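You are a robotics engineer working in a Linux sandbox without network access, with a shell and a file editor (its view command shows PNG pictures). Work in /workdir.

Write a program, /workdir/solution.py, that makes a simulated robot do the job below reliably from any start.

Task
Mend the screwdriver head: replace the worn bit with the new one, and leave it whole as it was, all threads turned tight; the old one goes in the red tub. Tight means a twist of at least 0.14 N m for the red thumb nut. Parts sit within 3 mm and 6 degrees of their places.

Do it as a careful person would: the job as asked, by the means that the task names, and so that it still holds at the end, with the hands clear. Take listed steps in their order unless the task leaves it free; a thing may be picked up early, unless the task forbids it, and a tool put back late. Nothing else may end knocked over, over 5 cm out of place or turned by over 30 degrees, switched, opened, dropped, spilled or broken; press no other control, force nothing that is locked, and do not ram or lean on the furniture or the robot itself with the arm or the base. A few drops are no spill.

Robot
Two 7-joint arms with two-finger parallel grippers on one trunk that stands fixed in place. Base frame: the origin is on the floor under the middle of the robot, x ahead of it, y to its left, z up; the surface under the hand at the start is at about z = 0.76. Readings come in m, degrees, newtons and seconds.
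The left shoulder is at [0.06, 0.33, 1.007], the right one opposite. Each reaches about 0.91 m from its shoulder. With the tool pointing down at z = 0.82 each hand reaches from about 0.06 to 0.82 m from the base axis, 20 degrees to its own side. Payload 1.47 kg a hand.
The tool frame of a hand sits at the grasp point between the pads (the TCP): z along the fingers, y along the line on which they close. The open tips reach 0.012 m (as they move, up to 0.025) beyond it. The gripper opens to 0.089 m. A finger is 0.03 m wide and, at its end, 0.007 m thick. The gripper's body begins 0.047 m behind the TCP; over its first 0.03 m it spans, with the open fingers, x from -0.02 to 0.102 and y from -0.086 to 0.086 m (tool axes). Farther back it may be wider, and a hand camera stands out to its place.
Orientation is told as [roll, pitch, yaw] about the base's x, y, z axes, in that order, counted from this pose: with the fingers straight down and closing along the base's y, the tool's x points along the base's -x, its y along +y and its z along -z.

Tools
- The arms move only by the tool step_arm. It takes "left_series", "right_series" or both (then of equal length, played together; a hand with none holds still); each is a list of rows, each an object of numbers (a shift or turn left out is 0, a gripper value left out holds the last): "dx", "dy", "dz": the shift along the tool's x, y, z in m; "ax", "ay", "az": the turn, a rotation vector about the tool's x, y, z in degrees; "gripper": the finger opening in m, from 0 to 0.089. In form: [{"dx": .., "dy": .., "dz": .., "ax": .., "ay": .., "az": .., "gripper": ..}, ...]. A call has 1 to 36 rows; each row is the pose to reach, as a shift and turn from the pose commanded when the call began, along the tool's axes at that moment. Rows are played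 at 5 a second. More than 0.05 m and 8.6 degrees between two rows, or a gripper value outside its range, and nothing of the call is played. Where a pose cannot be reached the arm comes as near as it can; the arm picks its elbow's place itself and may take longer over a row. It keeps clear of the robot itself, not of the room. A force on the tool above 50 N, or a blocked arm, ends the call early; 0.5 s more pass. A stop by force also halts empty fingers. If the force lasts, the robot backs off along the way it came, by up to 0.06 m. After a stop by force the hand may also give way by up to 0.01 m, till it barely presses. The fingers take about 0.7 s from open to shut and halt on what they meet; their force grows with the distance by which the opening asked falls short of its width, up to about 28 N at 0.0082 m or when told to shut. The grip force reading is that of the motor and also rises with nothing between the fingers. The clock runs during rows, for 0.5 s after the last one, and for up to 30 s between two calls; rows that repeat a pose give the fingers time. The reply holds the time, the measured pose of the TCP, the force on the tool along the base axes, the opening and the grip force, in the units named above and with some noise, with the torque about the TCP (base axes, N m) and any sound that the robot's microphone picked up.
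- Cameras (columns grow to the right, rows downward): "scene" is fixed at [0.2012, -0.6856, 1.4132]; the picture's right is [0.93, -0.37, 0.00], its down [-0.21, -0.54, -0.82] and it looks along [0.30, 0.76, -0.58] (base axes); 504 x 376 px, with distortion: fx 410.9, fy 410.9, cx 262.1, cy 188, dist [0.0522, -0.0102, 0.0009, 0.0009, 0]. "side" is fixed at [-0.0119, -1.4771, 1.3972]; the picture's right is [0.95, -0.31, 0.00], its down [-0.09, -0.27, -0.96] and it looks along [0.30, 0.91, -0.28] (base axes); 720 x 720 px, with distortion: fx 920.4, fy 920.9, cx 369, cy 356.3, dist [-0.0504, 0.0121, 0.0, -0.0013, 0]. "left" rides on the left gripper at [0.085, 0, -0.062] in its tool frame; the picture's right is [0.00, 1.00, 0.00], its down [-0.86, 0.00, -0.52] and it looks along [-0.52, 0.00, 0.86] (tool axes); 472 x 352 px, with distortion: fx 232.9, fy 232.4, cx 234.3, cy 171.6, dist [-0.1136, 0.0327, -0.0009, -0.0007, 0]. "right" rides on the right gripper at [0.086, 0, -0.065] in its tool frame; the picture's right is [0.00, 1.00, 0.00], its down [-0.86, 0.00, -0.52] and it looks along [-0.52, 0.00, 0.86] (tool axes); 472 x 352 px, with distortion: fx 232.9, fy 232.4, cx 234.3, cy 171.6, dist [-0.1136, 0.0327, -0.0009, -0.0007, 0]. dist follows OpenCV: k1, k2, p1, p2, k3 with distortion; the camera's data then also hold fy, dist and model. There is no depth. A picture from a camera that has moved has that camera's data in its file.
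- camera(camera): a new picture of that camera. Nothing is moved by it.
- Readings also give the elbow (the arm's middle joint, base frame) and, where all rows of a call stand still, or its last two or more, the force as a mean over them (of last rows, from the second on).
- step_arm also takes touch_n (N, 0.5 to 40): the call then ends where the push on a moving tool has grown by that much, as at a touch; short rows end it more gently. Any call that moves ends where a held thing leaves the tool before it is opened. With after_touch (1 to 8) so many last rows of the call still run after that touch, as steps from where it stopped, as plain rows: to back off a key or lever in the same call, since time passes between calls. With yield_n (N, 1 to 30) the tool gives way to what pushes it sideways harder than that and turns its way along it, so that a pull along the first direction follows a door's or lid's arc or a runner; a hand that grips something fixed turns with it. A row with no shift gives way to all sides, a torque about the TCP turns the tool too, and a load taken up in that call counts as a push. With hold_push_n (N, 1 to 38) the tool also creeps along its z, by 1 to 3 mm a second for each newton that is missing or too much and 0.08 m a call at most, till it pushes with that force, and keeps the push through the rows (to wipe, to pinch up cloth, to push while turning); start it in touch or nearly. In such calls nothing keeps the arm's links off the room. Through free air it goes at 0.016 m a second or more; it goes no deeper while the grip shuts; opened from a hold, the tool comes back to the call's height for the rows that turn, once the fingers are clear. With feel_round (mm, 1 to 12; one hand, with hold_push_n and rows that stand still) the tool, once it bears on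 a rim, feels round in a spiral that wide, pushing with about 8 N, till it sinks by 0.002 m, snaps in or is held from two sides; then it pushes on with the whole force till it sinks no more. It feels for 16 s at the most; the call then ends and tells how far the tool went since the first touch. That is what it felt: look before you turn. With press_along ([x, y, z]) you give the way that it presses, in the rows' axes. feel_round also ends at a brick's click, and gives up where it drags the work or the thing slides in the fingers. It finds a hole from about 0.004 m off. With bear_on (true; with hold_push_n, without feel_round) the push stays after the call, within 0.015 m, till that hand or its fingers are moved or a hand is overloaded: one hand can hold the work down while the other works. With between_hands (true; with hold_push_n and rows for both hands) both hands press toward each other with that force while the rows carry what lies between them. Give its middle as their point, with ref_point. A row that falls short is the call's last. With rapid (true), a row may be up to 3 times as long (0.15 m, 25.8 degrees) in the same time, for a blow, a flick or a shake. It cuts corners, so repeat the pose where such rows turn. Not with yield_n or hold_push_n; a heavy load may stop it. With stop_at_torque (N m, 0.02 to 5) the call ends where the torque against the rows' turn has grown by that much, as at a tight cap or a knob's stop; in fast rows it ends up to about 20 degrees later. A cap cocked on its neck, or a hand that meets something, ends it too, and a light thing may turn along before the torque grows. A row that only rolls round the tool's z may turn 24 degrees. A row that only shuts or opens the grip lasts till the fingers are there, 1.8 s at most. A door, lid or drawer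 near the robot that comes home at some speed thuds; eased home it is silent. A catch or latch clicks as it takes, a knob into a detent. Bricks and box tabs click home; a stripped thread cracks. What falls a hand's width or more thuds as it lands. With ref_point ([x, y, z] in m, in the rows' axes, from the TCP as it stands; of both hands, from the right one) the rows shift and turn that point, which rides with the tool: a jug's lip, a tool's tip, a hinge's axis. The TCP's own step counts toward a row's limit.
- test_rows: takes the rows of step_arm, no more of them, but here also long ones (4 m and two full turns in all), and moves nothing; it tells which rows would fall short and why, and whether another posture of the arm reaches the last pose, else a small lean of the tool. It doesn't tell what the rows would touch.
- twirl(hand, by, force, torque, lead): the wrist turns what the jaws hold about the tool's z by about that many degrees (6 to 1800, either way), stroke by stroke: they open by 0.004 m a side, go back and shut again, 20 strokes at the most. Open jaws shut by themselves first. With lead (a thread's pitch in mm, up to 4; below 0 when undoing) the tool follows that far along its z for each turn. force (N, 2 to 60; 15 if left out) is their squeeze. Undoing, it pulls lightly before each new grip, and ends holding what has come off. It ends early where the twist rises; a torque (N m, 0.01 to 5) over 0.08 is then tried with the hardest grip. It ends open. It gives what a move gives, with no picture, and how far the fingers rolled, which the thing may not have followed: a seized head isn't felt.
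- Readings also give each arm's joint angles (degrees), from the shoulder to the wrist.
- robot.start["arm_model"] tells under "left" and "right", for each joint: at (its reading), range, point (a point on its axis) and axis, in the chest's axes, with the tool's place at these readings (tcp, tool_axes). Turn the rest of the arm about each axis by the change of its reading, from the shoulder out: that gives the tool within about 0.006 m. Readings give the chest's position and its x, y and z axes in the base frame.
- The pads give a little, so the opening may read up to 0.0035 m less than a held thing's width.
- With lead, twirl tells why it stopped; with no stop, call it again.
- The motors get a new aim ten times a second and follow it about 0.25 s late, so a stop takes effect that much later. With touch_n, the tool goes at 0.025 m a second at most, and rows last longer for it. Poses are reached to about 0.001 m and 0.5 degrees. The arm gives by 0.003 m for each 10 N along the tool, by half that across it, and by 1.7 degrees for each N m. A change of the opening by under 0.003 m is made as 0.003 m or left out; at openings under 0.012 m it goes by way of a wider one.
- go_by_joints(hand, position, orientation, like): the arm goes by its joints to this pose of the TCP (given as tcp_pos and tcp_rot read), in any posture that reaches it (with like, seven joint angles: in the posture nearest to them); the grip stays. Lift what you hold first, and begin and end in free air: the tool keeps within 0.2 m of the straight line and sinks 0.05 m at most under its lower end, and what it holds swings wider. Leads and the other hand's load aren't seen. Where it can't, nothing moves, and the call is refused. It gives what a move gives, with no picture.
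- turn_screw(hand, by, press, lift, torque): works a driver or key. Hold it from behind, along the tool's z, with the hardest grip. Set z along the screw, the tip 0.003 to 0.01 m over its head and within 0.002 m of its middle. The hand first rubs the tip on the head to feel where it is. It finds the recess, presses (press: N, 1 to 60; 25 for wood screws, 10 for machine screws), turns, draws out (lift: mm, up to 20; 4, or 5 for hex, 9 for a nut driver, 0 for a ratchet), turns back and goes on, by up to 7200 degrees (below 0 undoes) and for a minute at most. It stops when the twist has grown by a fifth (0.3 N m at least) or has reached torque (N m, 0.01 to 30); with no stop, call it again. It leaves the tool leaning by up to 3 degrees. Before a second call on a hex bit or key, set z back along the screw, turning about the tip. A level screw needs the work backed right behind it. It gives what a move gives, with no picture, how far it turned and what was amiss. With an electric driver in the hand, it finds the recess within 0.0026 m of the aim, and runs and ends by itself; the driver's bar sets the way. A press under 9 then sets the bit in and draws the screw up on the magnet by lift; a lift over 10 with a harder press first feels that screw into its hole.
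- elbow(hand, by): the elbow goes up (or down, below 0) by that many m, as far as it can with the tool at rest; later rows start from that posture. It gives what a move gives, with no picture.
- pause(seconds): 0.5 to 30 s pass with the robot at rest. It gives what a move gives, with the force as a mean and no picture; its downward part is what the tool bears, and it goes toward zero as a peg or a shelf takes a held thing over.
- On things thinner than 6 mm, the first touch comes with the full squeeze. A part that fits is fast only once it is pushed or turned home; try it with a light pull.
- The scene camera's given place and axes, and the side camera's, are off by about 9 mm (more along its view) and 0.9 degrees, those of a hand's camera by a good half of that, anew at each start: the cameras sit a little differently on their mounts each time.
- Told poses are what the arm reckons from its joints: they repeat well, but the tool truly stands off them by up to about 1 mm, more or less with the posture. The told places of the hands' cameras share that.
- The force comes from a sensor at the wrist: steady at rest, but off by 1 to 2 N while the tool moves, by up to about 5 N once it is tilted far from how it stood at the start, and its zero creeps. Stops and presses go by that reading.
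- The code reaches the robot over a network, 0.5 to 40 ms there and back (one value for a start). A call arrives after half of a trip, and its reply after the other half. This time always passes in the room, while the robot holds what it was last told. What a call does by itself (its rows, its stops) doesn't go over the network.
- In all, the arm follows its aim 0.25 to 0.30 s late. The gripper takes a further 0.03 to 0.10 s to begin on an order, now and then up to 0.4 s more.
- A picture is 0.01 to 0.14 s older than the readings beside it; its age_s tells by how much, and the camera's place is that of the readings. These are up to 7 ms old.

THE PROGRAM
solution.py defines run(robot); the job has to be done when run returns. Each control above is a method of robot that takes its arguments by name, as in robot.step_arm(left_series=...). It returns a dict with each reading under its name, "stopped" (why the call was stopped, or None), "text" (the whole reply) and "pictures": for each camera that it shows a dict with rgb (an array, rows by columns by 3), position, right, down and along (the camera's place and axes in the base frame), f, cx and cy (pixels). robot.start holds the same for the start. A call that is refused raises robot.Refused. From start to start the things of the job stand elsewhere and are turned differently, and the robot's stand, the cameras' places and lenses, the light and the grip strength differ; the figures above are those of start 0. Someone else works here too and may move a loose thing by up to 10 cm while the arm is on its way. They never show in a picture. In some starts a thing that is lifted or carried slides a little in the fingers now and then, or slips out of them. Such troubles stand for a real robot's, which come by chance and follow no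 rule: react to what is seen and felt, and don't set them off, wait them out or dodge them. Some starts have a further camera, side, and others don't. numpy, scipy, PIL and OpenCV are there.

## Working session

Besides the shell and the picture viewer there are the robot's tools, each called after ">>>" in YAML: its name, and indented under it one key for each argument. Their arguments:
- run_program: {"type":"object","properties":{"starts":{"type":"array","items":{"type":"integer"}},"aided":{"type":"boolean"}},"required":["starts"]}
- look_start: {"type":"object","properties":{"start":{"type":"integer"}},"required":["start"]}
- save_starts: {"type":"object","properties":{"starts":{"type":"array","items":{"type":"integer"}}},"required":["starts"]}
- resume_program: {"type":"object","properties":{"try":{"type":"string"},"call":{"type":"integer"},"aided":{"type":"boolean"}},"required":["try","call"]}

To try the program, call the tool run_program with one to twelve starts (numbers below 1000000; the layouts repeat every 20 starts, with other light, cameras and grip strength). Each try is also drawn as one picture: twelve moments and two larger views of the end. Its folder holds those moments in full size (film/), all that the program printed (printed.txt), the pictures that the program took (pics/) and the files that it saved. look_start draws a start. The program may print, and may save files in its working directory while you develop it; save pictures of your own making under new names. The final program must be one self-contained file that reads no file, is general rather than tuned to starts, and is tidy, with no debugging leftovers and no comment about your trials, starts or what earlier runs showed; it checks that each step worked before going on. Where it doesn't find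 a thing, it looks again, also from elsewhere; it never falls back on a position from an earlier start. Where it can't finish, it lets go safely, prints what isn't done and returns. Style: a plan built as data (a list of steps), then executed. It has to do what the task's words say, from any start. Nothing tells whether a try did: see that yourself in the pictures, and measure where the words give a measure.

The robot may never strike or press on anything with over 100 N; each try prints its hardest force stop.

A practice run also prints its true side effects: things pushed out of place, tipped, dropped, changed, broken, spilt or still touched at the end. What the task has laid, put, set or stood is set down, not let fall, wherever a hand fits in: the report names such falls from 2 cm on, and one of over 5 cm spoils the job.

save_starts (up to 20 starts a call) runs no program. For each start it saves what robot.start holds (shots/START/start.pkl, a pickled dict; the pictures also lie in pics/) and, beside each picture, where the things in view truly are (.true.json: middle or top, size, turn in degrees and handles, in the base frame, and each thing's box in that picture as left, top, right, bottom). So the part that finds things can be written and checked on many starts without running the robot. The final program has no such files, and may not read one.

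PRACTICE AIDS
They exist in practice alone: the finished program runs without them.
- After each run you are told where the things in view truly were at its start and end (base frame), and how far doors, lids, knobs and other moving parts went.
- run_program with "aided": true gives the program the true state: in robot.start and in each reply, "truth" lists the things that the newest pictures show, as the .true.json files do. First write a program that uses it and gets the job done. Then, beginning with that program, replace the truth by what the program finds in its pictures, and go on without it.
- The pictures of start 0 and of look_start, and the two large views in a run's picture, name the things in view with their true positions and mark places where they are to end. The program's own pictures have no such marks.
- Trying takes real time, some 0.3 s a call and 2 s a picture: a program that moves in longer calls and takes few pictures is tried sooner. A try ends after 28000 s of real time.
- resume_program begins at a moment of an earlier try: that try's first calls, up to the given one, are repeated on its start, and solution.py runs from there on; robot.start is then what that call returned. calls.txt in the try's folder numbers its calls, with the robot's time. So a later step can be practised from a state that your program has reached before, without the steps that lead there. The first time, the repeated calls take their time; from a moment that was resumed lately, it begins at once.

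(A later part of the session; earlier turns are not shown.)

View /workdir/m.png

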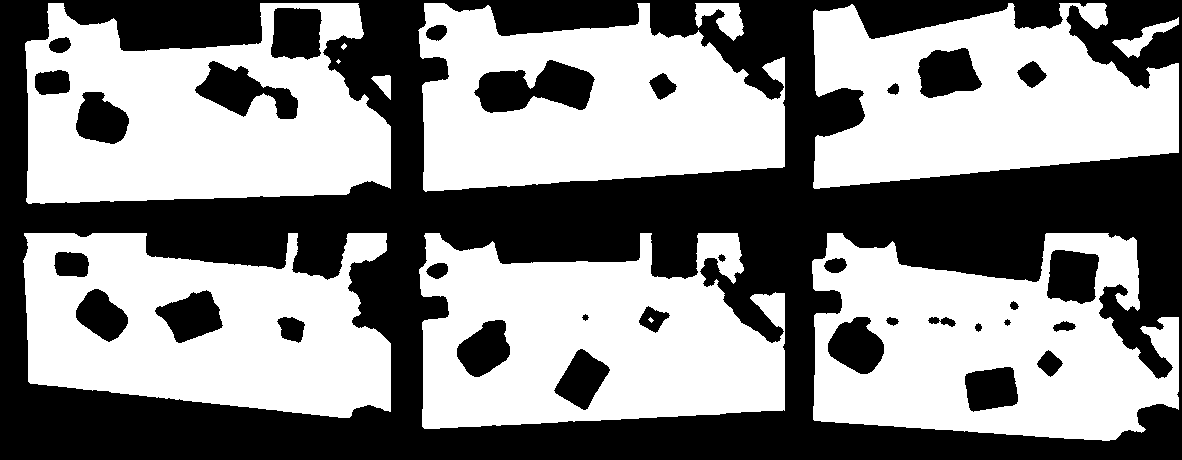

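>>> run_program:
  starts: [0,3,4,5,7,8]
  aided: true

```text
start 0: the program ran to its end; ended at 317 s after 234 calls; force stops 0; side effects: none; picture: runs/012_start0/film.png
truly, at the start (base frame, m): service stand middle [0.567, -0.022, 0.83], turned -67.0 degrees; new bit middle [0.466, -0.333, 0.8], turned -76.0 degrees; brass barrel middle [0.567, -0.022, 0.848], turned -67.0 degrees; nose yoke middle [0.559, -0.026, 0.897], turned -67.0 degrees; red thumb nut middle [0.551, 0.014, 0.891], turned -67.0 degrees; red thumb nut middle [0.583, -0.059, 0.891], turned -67.0 degrees; head scrap top [0.416, 0.181, 0.764], turned -111.0 degrees; red tub middle [0.416, 0.181, 0.777], turned -111.0 degrees; green bit stand middle [0.466, -0.333, 0.769], turned -76.0 degrees; module holder middle [0.574, 0.348, 0.775], turned -84.0 degrees
truly, at the end (base frame, m): service stand middle [0.567, -0.022, 0.83], turned -67.0 degrees; new bit middle [0.466, -0.333, 0.8], turned -76.0 degrees; return spring middle [0.457, -0.133, 0.769], turned -75.0 degrees; brass barrel middle [0.53, -0.182, 0.785], turned -75.0 degrees; nose yoke middle [0.351, 0.028, 0.784], turned -45.0 degrees; black collar middle [0.534, 0.134, 0.771], turned -60.0 degrees; red thumb nut middle [0.413, -0.069, 0.766], turned 12.0 degrees; red thumb nut middle [0.639, -0.166, 0.766], turned 9.0 degrees; worn bit middle [0.567, -0.022, 0.859], turned -60.0 degrees; head scrap top [0.416, 0.181, 0.764], turned -111.0 degrees; red tub middle [0.416, 0.181, 0.777], turned -111.0 degrees; screwdriver head leaflet middle [0.804, -0.055, 0.893], turned -84.0 degrees; round sticker middle [0.672, -0.155, 0.76], turned -17.0 degrees; module holder middle [0.574, 0.348, 0.775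], turned -84.0 degrees; reject tub middle [0.799, 0.243, 0.777], turned -83.0 degrees; tape strip middle [0.63, -0.222, 0.76], turned -87.0 degrees
truly, parts that move: vibration dial turns from -110 (shut) to 110 (open) degrees: -0 at the start, -0 to -0 on the way, -0 at the end; screwdriver trigger turns from 0 (shut) to 3 (open) degrees: -0 at the start, -0 to -0 on the way, -0 at the end; screwdriver direction switch slides from -4 (shut) to 4 (open) mm: -4 at the start, -4 to -4 on the way, -4 at the end; separator door turns from 0 (shut) to 110 (open) degrees: 0 at the start, 0 to 0 on the way, 0 at the end; tester power switch turns from -24 (shut) to 24 (open) degrees: -24 at the start, -24 to -24 on the way, -24 at the end; test button slides from 0 (shut) to 2 (open) mm: -0 at the start, -0 to -0 on the way, -0 at the end
not done: scrap ['worn bit'] the arm fell short of its aim

start 3: the program ran to its end; ended at 388 s after 294 calls; force stops 0; side effects: none; picture: runs/012_start3/film.png
truly, at the start (base frame, m): service stand middle [0.437, -0.195, 0.83], turned -82.0 degrees; new bit middle [0.428, -0.485, 0.8], turned -122.0 degrees; brass barrel middle [0.437, -0.195, 0.848], turned -82.0 degrees; nose yoke middle [0.428, -0.196, 0.897], turned -82.0 degrees; red thumb nut middle [0.431, -0.155, 0.891], turned -82.0 degrees; red thumb nut middle [0.442, -0.234, 0.891], turned -82.0 degrees; head scrap top [0.465, 0.052, 0.764], turned -77.0 degrees; red tub middle [0.465, 0.052, 0.777], turned -77.0 degrees; module holder middle [0.591, 0.197, 0.775], turned -89.0 degrees
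truly, at the end (base frame, m): service stand middle [0.437, -0.195, 0.83], turned -82.0 degrees; new bit middle [0.437, -0.195, 0.859], turned -157.0 degrees; return spring middle [0.525, -0.324, 0.769], turned -105.0 degrees; brass barrel middle [0.6, -0.206, 0.785], turned -90.0 degrees; nose yoke middle [0.594, -0.081, 0.784], turned -75.0 degrees; black collar middle [0.456, -0.388, 0.771], turned -174.0 degrees; red thumb nut middle [0.357, -0.334, 0.766], turned -15.0 degrees; red thumb nut middle [0.337, -0.07, 0.766], turned 17.0 degrees; worn bit middle [0.472, 0.071, 0.767], turned -176.0 degrees; head scrap top [0.465, 0.052, 0.764], turned -77.0 degrees; green bit stand middle [0.427, -0.485, 0.769], turned -122.0 degrees; tape strip middle [0.597, -0.376, 0.76], turned -92.0 degrees; round sticker middle [0.646, -0.313, 0.76], turned -22.0 degrees; torn foam tray middle [0.688, -0.534, 0.767], turned -95.0 degrees; screwdriver head leaflet middle [0.788, -0.221, 0.893], turned -93.0 degrees; auto-feed screwdriver middle [0.535, -0.702, 0.782], turned -142.0 degrees
truly, parts that move: test button slides from 0 (shut) to 2 (open) mm: -0 at the start, -0 to -0 on the way, -0 at the end; tester power switch turns from -24 (shut) to 24 (open) degrees: -24 at the start, -24 to -24 on the way, -24 at the end; separator door turns from 0 (shut) to 110 (open) degrees: 0 at the start, 0 to 0 on the way, 0 at the end; screwdriver trigger turns from 0 (shut) to 3 (open) degrees: -0 at the start, -0 to -0 on the way, -0 at the end; screwdriver direction switch slides from -4 (shut) to 4 (open) mm: -4 at the start, -4 to -4 on the way, -4 at the end
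not done: fit ['collar'] a move was stopped: stopped in row 5 (right hand): the held thing left the tool; the commanded pose is now the measured one

start 4: the program ran to its end; ended at 636 s after 475 calls; force stops 0; side effects: head nut is still touched; picture: runs/012_start4/film.png
truly, at the start (base frame, m): service stand middle [0.539, -0.172, 0.83], turned -138.0 degrees; new bit middle [0.579, -0.359, 0.8], turned -115.0 degrees; brass barrel middle [0.539, -0.172, 0.848], turned -138.0 degrees; nose yoke middle [0.534, -0.166, 0.897], turned -138.0 degrees; red thumb nut middle [0.569, -0.145, 0.891], turned -138.0 degrees; red thumb nut middle [0.51, -0.199, 0.891], turned -138.0 degrees; head scrap top [0.483, 0.231, 0.764], turned -53.0 degrees; red tub middle [0.483, 0.231, 0.777], turned -53.0 degrees; green bit stand middle [0.579, -0.359, 0.769], turned -115.0 degrees
truly, at the end (base frame, m): service stand middle [0.539, -0.172, 0.83], turned -138.0 degrees; new bit middle [0.539, -0.172, 0.859], turned 143.0 degrees; brass barrel middle [0.539, -0.172, 0.848], turned -138.0 degrees; nose yoke middle [0.534, -0.166, 0.897], turned -137.0 degrees; red thumb nut middle [0.569, -0.145, 0.891], turned -23.0 degrees; red thumb nut middle [0.342, -0.164, 0.969], turned -10.0 degrees; head scrap top [0.483, 0.231, 0.764], turned -53.0 degrees; green bit stand middle [0.578, -0.359, 0.769], turned -114.0 degrees; tape strip middle [0.689, -0.232, 0.76], turned -90.0 degrees
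truly, parts that move: screwdriver trigger turns from 0 (shut) to 3 (open) degrees: -0 at the start, -0 to -0 on the way, -0 at the end; separator door turns from 0 (shut) to 110 (open) degrees: 0 at the start, 0 to 0 on the way, 0 at the end; screwdriver direction switch slides from -4 (shut) to 4 (open) mm: -4 at the start, -4 to -4 on the way, -4 at the end; tester power switch turns from -24 (shut) to 24 (open) degrees: -24 at the start, -24 to -24 on the way, -24 at the end; test button slides from 0 (shut) to 2 (open) mm: -0 at the start, -0 to -0 on the way, -0 at the end; manual feed button slides from 0 (shut) to 2 (open) mm: -0 at the start, -0 to -0 on the way, -0 at the end
not done: screw_on ['first nut'] the arm fell short of its aim

start 5: the program ran to its end; ended at 325 s after 235 calls; force stops 0; side effects: none; picture: runs/012_start5/film.png
truly, at the start (base frame, m): service stand middle [0.595, -0.089, 0.83], turned -59.0 degrees; new bit middle [0.597, -0.378, 0.8], turned -120.0 degrees; brass barrel middle [0.595, -0.089, 0.848], turned -59.0 degrees; nose yoke middle [0.588, -0.093, 0.897], turned -59.0 degrees; red thumb nut middle [0.574, -0.055, 0.891], turned -59.0 degrees; red thumb nut middle [0.616, -0.123, 0.891], turned -59.0 degrees; head scrap top [0.472, 0.174, 0.764], turned -96.0 degrees; red tub middle [0.472, 0.174, 0.777], turned -96.0 degrees
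truly, at the end (base frame, m): service stand middle [0.595, -0.089, 0.83], turned -58.0 degrees; new bit middle [0.597, -0.378, 0.8], turned -120.0 degrees; return spring middle [0.645, -0.237, 0.769], turned -75.0 degrees; brass barrel middle [0.603, 0.075, 0.785], turned -45.0 degrees; nose yoke middle [0.405, -0.013, 0.784], turned -45.0 degrees; black collar middle [0.709, -0.201, 0.771], turned -135.0 degrees; red thumb nut middle [0.507, -0.223, 0.766], turned 2.0 degrees; red thumb nut middle [0.444, -0.141, 0.766], turned 17.0 degrees; worn bit middle [0.595, -0.089, 0.859], turned -60.0 degrees; head scrap top [0.472, 0.174, 0.764], turned -96.0 degrees; round sticker middle [0.729, -0.177, 0.76], turned -13.0 degrees; tape strip middle [0.691, -0.247, 0.76], turned -84.0 degrees; screwdriver head leaflet middle [0.861, -0.071, 0.893], turned -85.0 degrees; green bit stand middle [0.597, -0.378, 0.769], turned -120.0 degrees; torn foam tray middle [0.804, -0.389, 0.767], turned -87.0 degrees; red tub middle [0.472, 0.174, 0.777], turned -96.0 degrees
truly, parts that move: screwdriver trigger turns from 0 (shut) to 3 (open) degrees: -0 at the start, -0 to -0 on the way, -0 at the end; screwdriver direction switch slides from -4 (shut) to 4 (open) mm: -4 at the start, -4 to -4 on the way, -4 at the end; separator door turns from 0 (shut) to 110 (open) degrees: 0 at the start, 0 to 0 on the way, 0 at the end; tester power switch turns from -24 (shut) to 24 (open) degrees: -24 at the start, -24 to -24 on the way, -24 at the end; test button slides from 0 (shut) to 2 (open) mm: -0 at the start, -0 to -0 on the way, -0 at the end
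not done: scrap ['worn bit'] the arm fell short of its aim

start 7: the program ran to its end; ended at 749 s after 537 calls; force stops 0; side effects: none; picture: runs/012_start7/film.png
truly, at the start (base frame, m): service stand middle [0.388, -0.143, 0.83], turned -94.0 degrees; new bit middle [0.534, -0.327, 0.8], turned -59.0 degrees; brass barrel middle [0.388, -0.143, 0.848], turned -94.0 degrees; nose yoke middle [0.38, -0.142, 0.897], turned -94.0 degrees; red thumb nut middle [0.391, -0.103, 0.891], turned -94.0 degrees; red thumb nut middle [0.385, -0.183, 0.891], turned -94.0 degrees; head scrap top [0.417, 0.201, 0.764], turned -86.0 degrees; green bit stand middle [0.534, -0.327, 0.769], turned -59.0 degrees; red tub middle [0.417, 0.201, 0.777], turned -86.0 degrees; tape strip middle [0.657, -0.227, 0.76], turned -86.0 degrees
truly, at the end (base frame, m): service stand middle [0.388, -0.143, 0.83], turned -94.0 degrees; new bit middle [0.388, -0.142, 0.859], turned -108.0 degrees; brass barrel middle [0.387, -0.143, 0.848], turned -94.0 degrees; nose yoke middle [0.38, -0.143, 0.897], turned -95.0 degrees; red thumb nut middle [0.391, -0.103, 0.891], turned 5.0 degrees; red thumb nut middle [0.385, -0.182, 0.891], turned 93.0 degrees; worn bit middle [0.417, 0.195, 0.767], turned 180.0 degrees; head scrap top [0.417, 0.201, 0.764], turned -86.0 degrees; green bit stand middle [0.534, -0.327, 0.769], turned -59.0 degrees; tape strip middle [0.657, -0.227, 0.76], turned -86.0 degrees; round sticker middle [0.698, -0.159, 0.76], turned -15.0 degrees
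truly, parts that move: separator door turns from 0 (shut) to 110 (open) degrees: 0 at the start, 0 to 0 on the way, 0 at the end; vibration dial turns from -110 (shut) to 110 (open) degrees: -0 at the start, -0 to -0 on the way, -0 at the end; screwdriver trigger turns from 0 (shut) to 3 (open) degrees: -0 at the start, -0 to -0 on the way, -0 at the end; screwdriver direction switch slides from -4 (shut) to 4 (open) mm: -4 at the start, -4 to -4 on the way, -4 at the end; test button slides from 0 (shut) to 2 (open) mm: -0 at the start, -0 to -0 on the way, -0 at the end

start 8: the program ran to its end; ended at 735 s after 526 calls; force stops 0; side effects: none; picture: runs/012_start8/film.png
truly, at the start (base frame, m): service stand middle [0.422, -0.099, 0.83], turned -46.0 degrees; new bit middle [0.435, -0.45, 0.8], turned -73.0 degrees; brass barrel middle [0.422, -0.099, 0.848], turned -46.0 degrees; nose yoke middle [0.416, -0.105, 0.897], turned -46.0 degrees; red thumb nut middle [0.394, -0.071, 0.891], turned -46.0 degrees; red thumb nut middle [0.45, -0.128, 0.891], turned -46.0 degrees; head scrap top [0.464, 0.128, 0.764], turned -91.0 degrees; tape strip middle [0.568, -0.346, 0.76], turned -93.0 degrees; red tub middle [0.464, 0.128, 0.777], turned -91.0 degrees; round sticker middle [0.617, -0.284, 0.76], turned -22.0 degrees; green bit stand middle [0.435, -0.45, 0.769], turned -73.0 degrees; screwdriver head leaflet middle [0.759, -0.208, 0.893], turned -95.0 degrees; module holder middle [0.569, 0.227, 0.775], turned -89.0 degrees
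truly, at the end (base frame, m): service stand middle [0.421, -0.099, 0.83], turned -46.0 degrees; new bit middle [0.422, -0.099, 0.859], turned 121.0 degrees; brass barrel middle [0.422, -0.099, 0.848], turned -46.0 degrees; nose yoke middle [0.416, -0.105, 0.897], turned -45.0 degrees; red thumb nut middle [0.394, -0.071, 0.891], turned -176.0 degrees; red thumb nut middle [0.449, -0.128, 0.891], turned 19.0 degrees; worn bit middle [0.47, 0.125, 0.767], turned 173.0 degrees; head scrap top [0.464, 0.128, 0.764], turned -91.0 degrees; round sticker middle [0.617, -0.284, 0.76], turned -22.0 degrees; screwdriver head leaflet middle [0.759, -0.208, 0.893], turned -95.0 degrees; red tub middle [0.464, 0.128, 0.777], turned -91.0 degrees; tape strip middle [0.568, -0.346, 0.76], turned -93.0 degrees; green bit stand middle [0.435, -0.45, 0.769], turned -73.0 degrees
truly, parts that move: tester power switch turns from -24 (shut) to 24 (open) degrees: -24 at the start, -24 to -24 on the way, -24 at the end; test button slides from 0 (shut) to 2 (open) mm: -0 at the start, -0 to -0 on the way, -0 at the end; separator door turns from 0 (shut) to 110 (open) degrees: 0 at the start, 0 to 0 on the way, 0 at the end; screwdriver trigger turns from 0 (shut) to 3 (open) degrees: -0 at the start, -0 to -0 on the way, -0 at the end; screwdriver direction switch slides from -4 (shut) to 4 (open) mm: -4 at the start, -4 to -4 on the way, -4 at the end
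```

```bash
cd /workdir; cat runs/012_start7/log.txt | grep -v '  pic' | cut -c1-210 | awk '/== unscrew first/,/== unscrew second/' | cut -c1-170; cat runs/012_start7/log.txt | grep -v '  pic' | cut -c1-230 | awk '/== screw_on second/,/== screw_on first/'
```

```text
== unscrew first nut
  over nut t40 [0.3838, -0.1831, 0.9295] [0.1, 0.1, 44.6] e [-0.4, -0.3, 0.5] F [0.0, 0.0, -0.1] Tz 0.0 w 0.03
  at nut t41 [0.3842, -0.1831, 0.9122] [0.0, 0.1, 44.6] e [-0.0, -0.3, 0.2] F [0.1, 0.0, -0.1] Tz 0.0 w 0.03
  grip first nut t43 [0.3844, -0.1832, 0.9124] [0.0, 0.1, 44.7] e [0.2, -0.4, 0.4] F [0.9, -0.7, 0.2] Tz -0.02 w 0.0212
  break t44 [0.3843, -0.1833, 0.9123] [0.0, 0.1, 47.4] e [0.1, -0.5, 0.3] F [0.1, -0.3, 0.3] Tz -0.08 w 0.0212
  break t44 [0.3843, -0.1834, 0.9123] [0.0, 0.1, 50.3] e [0.1, -0.6, 0.3] F [0.1, -0.2, 0.1] Tz -0.12 w 0.0212
  break t45 [0.3843, -0.1834, 0.9123] [0.0, 0.1, 53.5] e [0.1, -0.6, 0.3] F [0.2, -0.3, 0.3] Tz -0.06 w 0.0212
  break t46 [0.3844, -0.1834, 0.9123] [0.0, 0.1, 56.4] e [0.2, -0.6, 0.3] F [0.2, -0.3, 0.0] Tz 0.01 w 0.0212
  break t47 [0.3844, -0.1834, 0.9123] [0.0, 0.1, 59.6] e [0.2, -0.6, 0.3] F [0.1, -0.1, -0.2] Tz 0.01 w 0.0212
  break t47 [0.3844, -0.1834, 0.9123] [0.0, 0.1, 62.4] e [0.2, -0.6, 0.3] F [0.2, -0.4, 0.1] Tz -0.05 w 0.0212
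  break t48 [0.3844, -0.1834, 0.9123] [0.0, 0.1, 65.4] e [0.2, -0.6, 0.3] F [0.1, -0.3, 0.1] Tz -0.01 w 0.0212
  break t49 [0.3845, -0.1835, 0.9123] [0.0, 0.1, 68.6] e [0.3, -0.7, 0.3] F [-0.2, -0.4, 0.2] Tz -0.03 w 0.0212
  turned t52 [0.3844, -0.1829, 0.9129] [0.1, 0.0, 4.7] e [0.2, -0.1, 0.0] F [0.6, 0.4, 0.2] Tz 0.01 w 0.0208
  grip first nut t58 [0.3848, -0.183, 0.9133] [0.2, 0.1, 44.7] e [0.6, -0.2, 0.4] F [0.6, -0.5, -0.1] Tz -0.01 w 0.0212
  turned t61 [0.3845, -0.1831, 0.9143] [0.0, -0.2, 4.6] e [0.3, -0.3, 0.5] F [0.3, -0.2, 0.0] Tz 0.01 w 0.0212
  grip first nut t67 [0.3843, -0.1835, 0.9139] [0.0, 0.1, 44.3] e [0.1, -0.7, 0.1] F [0.3, -0.8, -0.1] Tz -0.03 w 0.0216
  turned t70 [0.3843, -0.1831, 0.9148] [0.1, -0.1, 4.7] e [0.1, -0.3, 0.1] F [0.1, 0.3, 0.0] Tz 0.02 w 0.0212
  grip first nut t76 [0.3842, -0.1835, 0.915] [0.0, 0.2, 44.5] e [-0.0, -0.7, 0.3] F [-0.4, 0.5, -0.2] Tz 0.0 w 0.0216
  turned t79 [0.3838, -0.1832, 0.916] [0.0, 0.0, 4.7] e [-0.4, -0.4, 0.4] F [0.0, 0.0, 0.3] Tz -0.04 w 0.0216
  grip first nut t85 [0.3848, -0.1831, 0.9157] [0.0, 0.1, 44.4] e [0.6, -0.3, 0.1] F [0.5, -0.5, 0.1] Tz -0.03 w 0.0216
  turned t88 [0.3847, -0.1829, 0.9169] [-0.1, 0.2, 4.6] e [0.5, -0.1, 0.5] F [0.2, 0.0, 0.3] Tz -0.02 w 0.0216
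  grip first nut t94 [0.3842, -0.1835, 0.9171] [-0.1, 0.0, 44.7] e [-0.0, -0.7, 0.7] F [-0.1, 0.0, -0.1] Tz -0.02 w 0.0221
  turned t98 [0.3841, -0.183, 0.9179] [0.1, -0.1, 4.6] e [-0.1, -0.2, 0.6] F [0.1, -0.1, 0.4] Tz -0.01 w 0.0221
  pull t99 [0.3841, -0.183, 0.9179] [0.1, -0.1, 4.6] e [-0.1, -0.2, -2.4] F [2.9, 2.2, -6.4] Tz -0.02 w 0.0221
  grip first nut t105 [0.3843, -0.1834, 0.918] [0.1, 0.1, 44.4] e [0.1, -0.6, 0.7] F [0.3, -0.4, 0.2] Tz -0.03 w 0.0221
  turned t108 [0.3839, -0.1831, 0.9186] [-0.1, -0.1, 4.9] e [-0.3, -0.3, 0.4] F [-0.2, -0.1, 0.7] Tz 0.0 w 0.0221
  pull t109 [0.3841, -0.1829, 0.9215] [-0.1, -0.1, 4.7] e [-0.1, -0.1, 0.3] F [0.1, -0.3, -0.3] Tz -0.01 w 0.0221
best yaw 15 room 0.0385
  down first nut t118 [0.4495, 0.0052, 0.7885] [-0.1, 0.0, 15.0] e [-0.5, 0.2, 0.0] F [0.0, -0.3, 0.2] Tz -0.01 w 0.0221 stopped in row 8 (right hand): TOUCH
== unscrew second nut
== screw_on second nut
best yaw 285 room 0.0377
  true {'name': 'red thumb nut', 'centre': [0.324, 0.006, 0.766], 'size': [0.022, 0.021, 0.012], 'yaw': 23.0, 'tilt': 0, 'foot_top_z': [0.76, 0.772]}
best yaw 285 room 0.0378
  grip second nut t516 [0.3241, 0.0052, 0.7866] [0.4, 0.1, -75.0] e [0.1, -0.8, -0.4] F [-0.5, 0.0, -0.2] Tz -0.01 w 0.0216
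  grip second nut t520 [0.3243, 0.0053, 0.7871] [-0.1, -0.2, 15.1] e [0.3, -0.7, 0.1] F [-0.6, -0.1, -0.3] Tz -0.01 w 0.0216
offset [-0.2191  0.      0.    ]
  over seat second nut off [ 0.8 -0.   0.5] t528 [0.3909, -0.103, 0.9295] [-0.1, 0.2, 14.3] e [0.8, -0.0, 0.5] F [-0.3, -0.1, -0.4] Tz -0.01 w 0.0216
  on stud t530 [0.3904, -0.103, 0.9169] [-0.1, 0.2, 14.3] e [0.3, -0.0, 0.0] F [-0.4, -0.3, 0.2] Tz -0.01 w 0.0216 stopped in row 8 (right hand): TOUCH
  turned t536 [0.3904, -0.1028, 0.9159] [0.1, 0.1, 54.2] e [0.3, 0.2, -0.1] F [-0.1, -3.3, 0.1] Tz 0.01 w 0.0216
  pull t537 [0.3904, -0.1029, 0.9159] [0.1, 0.0, 54.3] e [0.3, 0.1, -4.1] F [3.4, 0.9, -8.5] Tz -0.01 w 0.0216
  grip second nut t545 [0.3904, -0.103, 0.9158] [0.0, 0.2, 14.5] e [0.3, -0.0, -0.2] F [-0.3, -2.6, 0.4] Tz 0.0 w 0.0216
  turned t550 [0.3903, -0.103, 0.915] [0.2, 0.2, 54.4] e [0.2, -0.0, -0.1] F [0.0, -3.8, 0.2] Tz 0.01 w 0.0216
  grip second nut t556 [0.3901, -0.1031, 0.9149] [0.1, 0.2, 14.2] e [0.0, -0.1, -0.2] F [-0.4, -2.9, 0.3] Tz -0.02 w 0.0221
  turned t563 [0.3901, -0.1033, 0.9142] [0.0, 0.0, 54.2] e [0.0, -0.3, -0.0] F [-0.2, -3.1, 0.2] Tz 0.02 w 0.0221
  grip second nut t569 [0.391, -0.103, 0.9142] [0.0, 0.3, 14.1] e [0.9, -0.0, -0.0] F [0.2, -2.9, 0.2] Tz -0.02 w 0.0221
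  turned t577 [0.3904, -0.1025, 0.9133] [-0.1, 0.0, 54.4] e [0.3, 0.5, -0.0] F [-0.2, -0.1, -0.1] Tz -0.02 w 0.0221
  grip second nut t583 [0.3902, -0.1031, 0.9133] [0.0, 0.2, 14.5] e [0.1, -0.1, -0.0] F [-0.1, -2.8, 0.2] Tz 0.0 w 0.0221
  turned t589 [0.3901, -0.1032, 0.9127] [0.0, 0.0, 54.1] e [0.0, -0.2, 0.3] F [-0.3, -4.1, 0.4] Tz 0.01 w 0.0221
  grip second nut t596 [0.3904, -0.1031, 0.9124] [0.1, 0.2, 14.6] e [0.3, -0.1, -0.0] F [-0.2, -1.3, -0.2] Tz -0.01 w 0.0221
  turned t602 [0.3903, -0.1028, 0.9119] [0.0, -0.2, 54.2] e [0.2, 0.2, 0.4] F [-0.6, -0.5, -0.3] Tz 0.02 w 0.0216
  grip second nut t608 [0.3904, -0.1028, 0.9123] [0.0, 0.3, 14.5] e [0.3, 0.2, 0.3] F [0.3, -2.7, -0.1] Tz -0.01 w 0.0216
  turned t614 [0.3899, -0.1025, 0.9115] [0.0, -0.2, 136.2] e [-0.2, 0.5, 0.2] F [-0.5, -0.5, -0.1] Tz 0.03 w 0.0208 stopped in row 18 (right hand): the torque grew by the amount asked; the commanded pose is now the measured one
  open t616 [0.3899, -0.1025, 0.9115] [0.0, -0.2, 136.2] e [-0.2, 0.5, 0.2] F [-0.3, -0.1, -0.2] Tz -0.01 w 0.03
  grip second nut t618 [0.3904, -0.1028, 0.9113] [-0.2, -0.2, -125.8] e [0.3, 0.2, -0.0] F [1.9, -1.7, -0.3] Tz -0.01 w 0.0216
  tight t619 [0.3904, -0.1028, 0.9113] [-0.2, -0.1, -128.3] e [0.3, 0.2, -0.0] F [2.9, -0.2, -0.3] Tz 0.09 w 0.0216
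  tight t620 [0.3904, -0.1029, 0.9113] [-0.2, -0.1, -131.2] e [0.3, 0.1, -0.0] F [0.2, -0.2, -0.3] Tz 0.13 w 0.0216
  tight t620 [0.3904, -0.1029, 0.9113] [-0.2, 0.0, -134.2] e [0.3, 0.1, -0.0] F [0.1, 0.1, -0.2] Tz 0.15 w 0.0216
  tight t621 [0.3904, -0.1029, 0.9113] [-0.2, 0.1, -137.4] e [0.3, 0.1, -0.0] F [2.4, 0.5, -0.3] Tz 0.08 w 0.0216
  tight t622 [0.3904, -0.1029, 0.9113] [-0.2, 0.1, -140.2] e [0.3, 0.1, -0.0] F [-0.4, 0.5, -0.3] Tz 0.21 w 0.0216
  tight t623 [0.3904, -0.1029, 0.9113] [-0.2, 0.1, -143.2] e [0.3, 0.1, -0.0] F [-0.3, -0.2, -0.1] Tz 0.15 w 0.0216
  tight t623 [0.3904, -0.1029, 0.9112] [-0.2, 0.1, -146.0] e [0.3, 0.1, -0.1] F [0.0, -0.7, -0.3] Tz 0.12 w 0.0216
  tight t624 [0.3904, -0.1029, 0.9112] [-0.2, 0.1, -149.1] e [0.3, 0.1, -0.1] F [0.0, -0.5, -0.3] Tz 0.18 w 0.0216
  tight t625 [0.3898, -0.1033, 0.9111] [-0.1, 0.2, -152.1] e [-0.3, -0.3, -0.2] F [0.2, -2.4, 0.2] Tz 0.2 w 0.0221
  tight t626 [0.3901, -0.1031, 0.9111] [0.0, 0.1, -155.0] e [0.0, -0.1, -0.2] F [1.3, -1.9, -0.4] Tz 0.19 w 0.0221
  tight t626 [0.39, -0.1031, 0.9111] [0.0, 0.1, -158.1] e [-0.1, -0.1, -0.2] F [-0.2, -0.8, -0.3] Tz 0.06 w 0.0221
  tight t627 [0.39, -0.1031, 0.9111] [0.0, 0.1, -161.1] e [-0.1, -0.1, -0.2] F [-0.5, 0.0, -0.4] Tz 0.15 w 0.0221
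  tight t628 [0.39, -0.1031, 0.9111] [0.0, 0.1, -164.4] e [-0.1, -0.1, -0.2] F [-0.4, -0.3, -0.2] Tz 0.06 w 0.0216
  tight t629 [0.39, -0.1031, 0.911] [0.0, 0.1, -167.6] e [-0.1, -0.1, -0.3] F [-0.1, -0.2, -0.3] Tz 0.08 w 0.0216
== screw_on first nut
```

```bash
cd /workdir; for s in 4 7 8; do echo start $s; grep -E '^  (tight|break)|==.*nut|torque grew' runs/012_start$s/log.txt | awk '/==/{printf "\n%s: ",$0; next} {for(i=1;i<=NF;i++) if($i=="Tz") printf "%s%s ",($1=="turned"?"STOP":""),$(i+1)}'; echo; done; grep -h heard runs/012_start*/log.txt | cut -c1-200; for s in 0 3 4 5; do echo; echo start $s; grep -v '  pic' runs/012_start$s/log.txt | grep -B5 Traceback | cut -c1-220; grep -A1 'File' runs/012_start$s/log.txt | grep -v -e File -e '^--' | tail -3; done
```

```text
start 4

== unscrew first nut: -0.06 -0.1 -0.05 -0.07 -0.01 -0.03 -0.02 0.0 
== unscrew second nut: -0.09 -0.05 -0.04 -0.05 -0.04 -0.03 0.0 -0.02 
== screw_on second nut: STOP-0.03 0.25 
== screw_on first nut: 
start 7

== unscrew first nut: -0.08 -0.12 -0.06 0.01 0.01 -0.05 -0.01 -0.03 
== unscrew second nut: -0.1 -0.07 -0.07 -0.04 -0.03 -0.03 -0.03 -0.03 
== screw_on second nut: STOP0.03 0.09 0.13 0.15 0.08 0.21 0.15 0.12 0.18 0.2 0.19 0.06 0.15 0.06 0.08 
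== screw_on first nut: STOP-0.11 -0.07 0.06 0.07 0.08 0.13 0.15 0.18 0.14 0.25 
start 8

== unscrew first nut: 0.02 0.0 -0.03 -0.05 -0.05 -0.04 0.02 -0.01 
== unscrew second nut: -0.08 -0.03 0.04 0.04 0.03 -0.04 -0.03 -0.02 
== screw_on second nut: STOP-0.06 0.08 0.15 0.03 0.08 0.15 0.15 0.23 
== screw_on first nut: STOP0.0 0.23 
  pull t295 [0.5683, -0.0227, 0.8711] [-0.1, -0.2, -66.6] e [0.9, -0.3, 1.1] F [0.0, 0.0, -0.4] Tz 0.01 w 0.0181 heard: pop
  pull t296 [0.4377, -0.1963, 0.8668] [0.0, -0.1, -81.7] e [0.3, -0.5, -0.2] F [-1.3, 0.8, 0.3] Tz 0.0 w 0.0179 heard: pop
  pull t292 [0.5396, -0.172, 0.8675] [0.2, 0.3, -137.4] e [0.2, -0.3, 0.5] F [-0.4, -0.9, 0.1] Tz 0.01 w 0.0181 heard: pop
  pull t300 [0.5962, -0.0889, 0.8668] [0.1, 0.0, 121.4] e [0.7, 0.5, 2.8] F [-4.6, -2.9, -0.3] Tz -0.02 w 0.018 heard: pop
  pull t287 [0.388, -0.1424, 0.8642] [0.0, 0.1, -94.0] e [0.5, 0.4, 0.2] F [-2.2, -0.5, -1.0] Tz -0.03 w 0.0181 heard: pop
  push t391 [0.3875, -0.1427, 0.8586] [-0.1, -0.1, -94.2] e [0.5, 0.2, 6.8] F [-6.9, -4.8, 16.5] Tz 0.01 w 0.0189 heard: snap
  pull t301 [0.4222, -0.1005, 0.8672] [-0.1, -0.2, 134.2] e [0.3, -0.4, 0.2] F [-1.1, 0.3, -0.7] Tz 0.0 w 0.018 heard: pop
  push t412 [0.4216, -0.0996, 0.8567] [0.2, -0.1, 133.9] e [0.4, -0.1, 10.3] F [-7.7, -6.7, 23.7] Tz 0.02 w 0.018 heard: snap

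start 0
  lifted t300 [0.5678, -0.0228, 0.9499] [-0.1, -0.2, -66.6] e [0.4, -0.4, -0.1] F [0.3, -0.2, -0.5] Tz -0.01 w 0.0181
best yaw 300 room 0.0408
  down collar t308 [0.5345, 0.134, 0.7892] [-0.1, 0.0, -59.8] e [0.5, -0.0, 0.0] F [0.0, -0.2, 0.9] Tz 0.01 w 0.0181 stopped in row 9 (right hand): TOUCH
== scrap worn bit
best yaw 563.1524 room 0.0098
Traceback (most recent call last):

start 3
best yaw 225 room 0.0396
  true {'name': 'black collar', 'centre': [0.438, -0.355, 0.771], 'size': [0.019, 0.018, 0.022], 'yaw': -135.0, 'tilt': 0, 'foot_top_z': [0.76, 0.782]}
best yaw 225 room 0.0389
  grip collar t385 [0.4372, -0.3561, 0.7875] [0.2, 0.0, -135.1] e [-0.8, -1.1, -1.5] F [0.1, -0.1, -0.1] Tz 0.0 w 0.0179
offset [0. 0. 0.]
Traceback (most recent call last):

start 4
  true {'name': 'red thumb nut', 'centre': [0.408, -0.266, 0.766], 'size': [0.022, 0.021, 0.012], 'yaw': -65.0, 'tilt': 0, 'foot_top_z': [0.76, 0.772]}
best yaw 300 room 0.0345
  grip first nut t626 [0.408, -0.2657, 0.7879] [-0.1, 0.4, -60.4] e [0.0, 0.3, 0.9] F [-0.1, -0.9, 0.1] Tz 0.04 w 0.0213
  grip first nut t630 [0.4077, -0.2658, 0.7874] [0.3, -0.1, 30.0] e [-0.3, 0.2, 0.4] F [-0.3, -0.9, 0.1] Tz 0.03 w 0.022
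offset [0.3098 0.     0.    ]
Traceback (most recent call last):

start 5
  lifted t307 [0.5955, -0.0892, 0.9498] [0.0, 0.0, 121.4] e [0.0, 0.2, -0.2] F [-0.5, 0.2, 0.1] Tz -0.02 w 0.018
best yaw 45 room 0.0363
  down collar t317 [0.7085, -0.2012, 0.7893] [0.1, 0.0, 44.7] e [0.5, 0.8, -0.0] F [-0.5, 0.8, 0.9] Tz -0.01 w 0.018 stopped in row 10 (right hand): TOUCH
== scrap worn bit
best yaw 571.5138 room 0.0098
Traceback (most recent call last):
```

```bash
cd /workdir; for s in 4 7 8; do echo start $s; grep -v '  pic' runs/012_start$s/log.txt | awk '/== fit new/,/== screw_on/' | grep -E 'over seat|sunk|felt|push|offset|MOVED|nose' | cut -c1-250 | sed -e 's/\[-*0\.[0-9], -*0\.[0-9], \(-*[0-9.]*\)\] e/\1 e/' ; done; grep -h -E 'stand|MOVED' runs/012_start*/log.txt | grep -v true | cut -c1-130
```

```text
start 4
offset [-0.7026  0.      0.    ]
  over seat new bit off [-0.3 -0.2 -0.1] t363 [0.5381, -0.1725, 0.8919] -137.3 e [-0.3, -0.2, -0.1] F [-0.1, -0.5, 0.6] Tz 0.01 w 0.004
  sunk 0.1 t365 [0.5387, -0.1723, 0.8751] -137.3 e [0.3, 0.0, -0.1] F [-0.3, -0.7, 0.8] Tz 0.02 w 0.004 stopped in row 7 (right hand): TOUCH
offset [0. 0. 0.]
  over seat collar off [ 0.2 -0.5  0.4] t388 [0.5392, -0.1723, 0.9254] -137.4 e [0.2, -0.5, 0.4] F [-0.6, -0.7, 0.0] Tz 0.02 w 0.0188
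  sunk 0.4 t393 [0.5396, -0.1719, 0.8584] -137.2 e [0.6, -0.1, 0.0] F [-0.4, -1.0, 0.5] Tz 0.02 w 0.0188 stopped in row 24 (right hand): TOUCH
  push t394 [0.5396, -0.1719, 0.8583] -137.3 e [0.6, -0.1, 1.9] F [-2.0, -1.7, 4.9] Tz 0.02 w 0.0188
  push t395 [0.5396, -0.1719, 0.8583] -137.2 e [0.6, -0.1, 3.9] F [-4.1, -2.9, 9.3] Tz 0.01 w 0.0188
  push t396 [0.5396, -0.1718, 0.8582] -137.2 e [0.6, 0.0, 5.8] F [-6.1, -3.8, 13.7] Tz 0.02 w 0.0188
  push t397 [0.5397, -0.1716, 0.8578] -137.2 e [0.7, 0.2, 7.4] F [-7.8, -4.2, 16.7] Tz 0.02 w 0.0188
  push t398 [0.5398, -0.1714, 0.8566] -137.2 e [0.8, 0.4, 8.2] F [-5.2, -2.7, 16.9] Tz 0.01 w 0.0188
  push t399 [0.5403, -0.171, 0.8552] -137.2 e [1.3, 0.8, 8.8] F [-5.6, -3.0, 17.9] Tz 0.02 w 0.0188
  push t400 [0.5408, -0.1707, 0.8526] -137.2 e [1.8, 1.1, 8.2] F [-3.8, -2.0, 17.0] Tz 0.02 w 0.0188
  push t401 [0.541, -0.1704, 0.8518] -137.2 e [2.0, 1.4, 9.4] F [-4.7, -2.2, 18.2] Tz 0.01 w 0.0188
offset [0. 0. 0.]
  over seat spring off [-0.9 -0.2  0.2] t424 [0.5381, -0.172, 0.9247] -137.5 e [-0.9, -0.2, 0.2] F [-0.5, -0.9, 0.3] Tz 0.01 w 0.0131
  sunk 1.4 t428 [0.5394, -0.1715, 0.8809] -137.5 e [0.4, 0.3, -0.1] F [0.0, -1.1, 1.0] Tz 0.01 w 0.0131 stopped in row 17 (right hand): TOUCH
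offset [0. 0. 0.]
  over seat barrel off [-0.5  0.   0.6] t452 [0.5385, -0.1718, 0.9451] -137.5 e [-0.5, 0.0, 0.6] F [-0.1, -0.8, -0.5] Tz 0.02 w 0.0249
  sunk -0.5 t458 [0.5391, -0.1716, 0.871] -137.5 e [0.1, 0.2, 0.0] F [-0.4, -1.0, 0.6] Tz 0.02 w 0.0249 stopped in row 26 (right hand): TOUCH
  true {'name': 'nose yoke', 'centre': [0.555, 0.032, 0.784], 'size': [0.1, 0.043, 0.048], 'yaw': -120.0, 'tilt': 0, 'foot_top_z': [0.76, 0.808]}
  nose t474 [0.5625, 0.0271, 0.8012] 150.0 e [-0.0, -0.6, 0.2] F [-0.2, -1.3, 0.4] Tz 0.02 w 0.016
offset [-22.3143   0.       0.    ]
  over seat yoke off [-0.1 -0.2  0. ] t492 [0.5224, -0.1871, 0.9285] -137.3 e [-0.1, -0.2, 0.0] F [-0.2, -1.3, -1.1] Tz 0.02 w 0.026
  sunk 9.9 t494 [0.5233, -0.1876, 0.9094] -137.3 e [0.8, -0.7, 0.0] F [-0.1, -0.8, 0.2] Tz 0.02 w 0.026 stopped in row 9 (right hand): TOUCH
  felt -0.1 t497 [0.5234, -0.1871, 0.8994] -137.2 e [0.0, 0.0, 0.0] F [0.0, -0.9, 0.0] Tz 0.03 w 0.026 the right tool went since the first touch: [0.0002, 0.0005, -0.01] stopped in row 5 (right hand): it sank and bears again, or is held 
start 7
offset [-0.  0.  0.]
  over seat new bit off [ 0.2 -0.3 -0.2] t357 [0.3872, -0.1432, 0.8918] -94.1 e [0.2, -0.3, -0.2] F [-0.2, 0.1, 0.0] Tz -0.01 w 0.004
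  sunk 0.0 t359 [0.3877, -0.143, 0.875] -94.1 e [0.7, -0.1, -0.0] F [-0.1, 0.0, 0.1] Tz -0.01 w 0.004 stopped in row 7 (right hand): TOUCH
offset [0. 0. 0.]
  over seat collar off [ 0.2 -0.4 -0.3] t382 [0.3872, -0.1433, 0.9247] -94.2 e [0.2, -0.4, -0.3] F [-0.4, -0.1, -0.3] Tz 0.01 w 0.0189
  sunk 1.8 t387 [0.3873, -0.143, 0.8598] -94.2 e [0.3, -0.1, 0.0] F [-0.4, -0.1, 0.3] Tz 0.0 w 0.0189 stopped in row 24 (right hand): TOUCH
  push t388 [0.3877, -0.1426, 0.8597] -94.2 e [0.7, 0.3, 1.9] F [-1.7, -1.0, 4.6] Tz 0.0 w 0.0189
  push t389 [0.3877, -0.1425, 0.8596] -94.2 e [0.7, 0.4, 3.8] F [-1.9, -2.0, 8.6] Tz 0.0 w 0.0189
  push t390 [0.3877, -0.1426, 0.8595] -94.1 e [0.7, 0.3, 5.7] F [-3.7, -1.5, 12.5] Tz 0.0 w 0.0189
  push t391 [0.3875, -0.1427, 0.8586] -94.2 e [0.5, 0.2, 6.8] F [-6.9, -4.8, 16.5] Tz 0.01 w 0.0189 heard: snap
offset [0. 0. 0.]
  over seat spring off [-0.5  0.3 -0.2] t415 [0.3865, -0.1426, 0.9243] -94.1 e [-0.5, 0.3, -0.2] F [-0.5, 0.0, 0.0] Tz 0.0 w 0.0141
  sunk 0.7 t419 [0.3867, -0.142, 0.8802] -94.1 e [-0.3, 0.9, -0.0] F [-0.5, -0.1, 0.1] Tz 0.0 w 0.0141 stopped in row 17 (right hand): TOUCH
offset [0. 0. 0.]
  over seat barrel off [ 0.8 -0.4  0.2] t442 [0.3878, -0.1433, 0.9447] -94.0 e [0.8, -0.4, 0.2] F [-0.5, -0.1, -0.8] Tz -0.01 w 0.0248
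  sunk 0.3 t448 [0.387, -0.1428, 0.8718] -94.0 e [-0.0, 0.1, 0.1] F [-0.6, -0.2, 0.4] Tz -0.01 w 0.0248 stopped in row 26 (right hand): TOUCH
  true {'name': 'nose yoke', 'centre': [0.367, -0.352, 0.784], 'size': [0.1, 0.043, 0.048], 'yaw': -135.0, 'tilt': 0, 'foot_top_z': [0.76, 0.808]}
  nose t463 [0.3726, -0.3575, 0.8007] -44.8 e [-0.6, 0.7, -0.3] F [-0.6, 0.1, 0.0] Tz -0.01 w 0.016
offset [-22.6981   0.       0.    ]
  over seat yoke off [-1.  -0.2 -0.3] t482 [0.3844, -0.1658, 0.9282] -94.0 e [-1.0, -0.2, -0.3] F [-0.5, -0.1, -1.0] Tz -0.01 w 0.026
  sunk 9.2 t484 [0.3853, -0.1657, 0.9087] -94.0 e [-0.1, -0.1, -0.0] F [-0.3, 0.0, -0.3] Tz -0.02 w 0.026 stopped in row 9 (right hand): TOUCH
  felt -1.3 t502 [0.386, -0.1666, 0.8982] [0.0, -1.5, -94.7] e [0.0, 0.0, 0.0] F [-2.0, -0.5, 6.3] Tz 0.14 w 0.026 the right tool went since the first touch: [0.0003, -0.0008, -0.0005]
start 8
offset [-0.966  0.     0.   ]
  over seat new bit off [ 0.6 -0.7  0. ] t374 [0.4211, -0.0995, 0.892] 133.8 e [0.6, -0.7, 0.0] F [-0.2, -0.3, 0.1] Tz -0.01 w 0.004
  sunk 13.2 t375 [0.421, -0.0991, 0.8882] 133.8 e [0.5, -0.3, -0.0] F [-0.6, 0.1, 0.3] Tz -0.01 w 0.004 stopped in row 4 (right hand): TOUCH
  felt 0.1 t378 [0.4207, -0.0987, 0.8751] 133.9 e [0.0, 0.0, 0.0] F [-0.1, -0.3, 0.8] Tz 0.0 w 0.004 the right tool went since the first touch: [-0.0002, 0.0001, -0.0127] stopped in row 5 (right hand): it sank and bears again, or is held
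offset [0. 0. 0.]
  over seat collar off [ 0.1  0.2 -0.1] t400 [0.4213, -0.0993, 0.9249] 134.0 e [0.1, 0.2, -0.1] F [-0.2, -0.2, -0.2] Tz 0.01 w 0.018
  sunk 0.4 t406 [0.4213, -0.0997, 0.8584] 134.0 e [0.1, -0.2, 0.0] F [0.1, -0.2, 0.6] Tz 0.0 w 0.018 stopped in row 24 (right hand): TOUCH
  push t407 [0.4215, -0.0993, 0.8583] 134.0 e [0.3, 0.2, 1.9] F [-1.0, -1.1, 4.8] Tz -0.01 w 0.018
  push t408 [0.4217, -0.0994, 0.8583] 134.0 e [0.5, 0.1, 3.9] F [-1.8, -1.2, 8.6] Tz 0.0 w 0.018
  push t409 [0.4218, -0.0994, 0.8581] 134.0 e [0.6, 0.1, 5.7] F [-3.8, -2.4, 13.4] Tz -0.01 w 0.018
  push t410 [0.4219, -0.0993, 0.858] 134.0 e [0.7, 0.2, 7.6] F [-4.5, -4.2, 17.9] Tz 0.0 w 0.018
  push t411 [0.4219, -0.0992, 0.8579] 133.9 e [0.7, 0.3, 9.5] F [-6.6, -5.8, 22.7] Tz 0.0 w 0.018
  push t412 [0.4216, -0.0996, 0.8567] 133.9 e [0.4, -0.1, 10.3] F [-7.7, -6.7, 23.7] Tz 0.02 w 0.018 heard: snap
offset [0. 0. 0.]
  over seat spring off [-0.3 -0.3 -0.6] t434 [0.4209, -0.0998, 0.9239] 133.8 e [-0.3, -0.3, -0.6] F [-0.2, -0.1, 0.1] Tz 0.01 w 0.0133
  sunk -0.7 t438 [0.4211, -0.0997, 0.8788] 133.8 e [-0.1, -0.2, 0.1] F [-0.2, -0.2, 0.6] Tz 0.0 w 0.0133 stopped in row 17 (right hand): TOUCH
offset [0. 0. 0.]
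  over seat barrel off [0.4 0.1 0.3] t461 [0.4216, -0.0994, 0.9448] 133.8 e [0.4, 0.1, 0.3] F [-0.2, -0.5, -0.7] Tz 0.0 w 0.0248
  sunk -0.5 t467 [0.4214, -0.0989, 0.871] 133.9 e [0.2, 0.6, 0.0] F [0.1, -0.2, 0.1] Tz -0.01 w 0.0248 stopped in row 26 (right hand): TOUCH
  true {'name': 'nose yoke', 'centre': [0.53, -0.267, 0.784], 'size': [0.1, 0.043, 0.048], 'yaw': -75.0, 'tilt': 0, 'foot_top_z': [0.76, 0.808]}
  nose t483 [0.5384, -0.2643, 0.8005] -165.1 e [-0.0, 0.4, -0.5] F [-0.3, 0.3, 0.2] Tz 0.0 w 0.0161
offset [-23.4535   0.       0.    ]
  over seat yoke off [-0.6  0.1 -0.3] t502 [0.4043, -0.0826, 0.9282] 134.5 e [-0.6, 0.1, -0.3] F [-0.5, -0.3, -1.0] Tz 0.01 w 0.026
  sunk 0.7 t505 [0.4055, -0.0833, 0.9002] 134.4 e [0.6, -0.6, 0.0] F [-0.4, -0.1, 0.3] Tz 0.01 w 0.026 stopped in row 11 (right hand): TOUCH
stand [ 0.5675 -0.0221] 293.1524 mount [ 0.0023  0.0022 -0.0013 -0.0101  0.0044 -0.0058] tub (array([0.4158, 0.1811]), 69.34495544
stand [ 0.4373 -0.1948] 278.2733 mount [ 0.0005  0.0054 -0.0008 -0.0123 -0.0036  0.0018] tub (array([0.4654, 0.0516]), 103.4953498
stand [ 0.539  -0.1718] 222.4462 mount [-0.0024  0.0052  0.0012 -0.0065  0.0124  0.0035] tub (array([0.483 , 0.2311]), 127.4970664
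stand [ 0.5957 -0.0889] 301.5138 mount [ 0.0004 -0.     -0.0119 -0.0054 -0.0012  0.0089] tub (array([0.4712, 0.1736]), 83.60010528
stand [ 0.387  -0.1429] 265.9515 mount [-0.0049  0.0052  0.0146  0.0046 -0.0008  0.0113] tub (array([0.4144, 0.2001]), 93.44837784
stand [ 0.4212 -0.0995] 314.1988 mount [ 0.0022  0.0032  0.0052 -0.0022  0.0024 -0.0007] tub (array([0.4638, 0.1272]), 88.48336029
```

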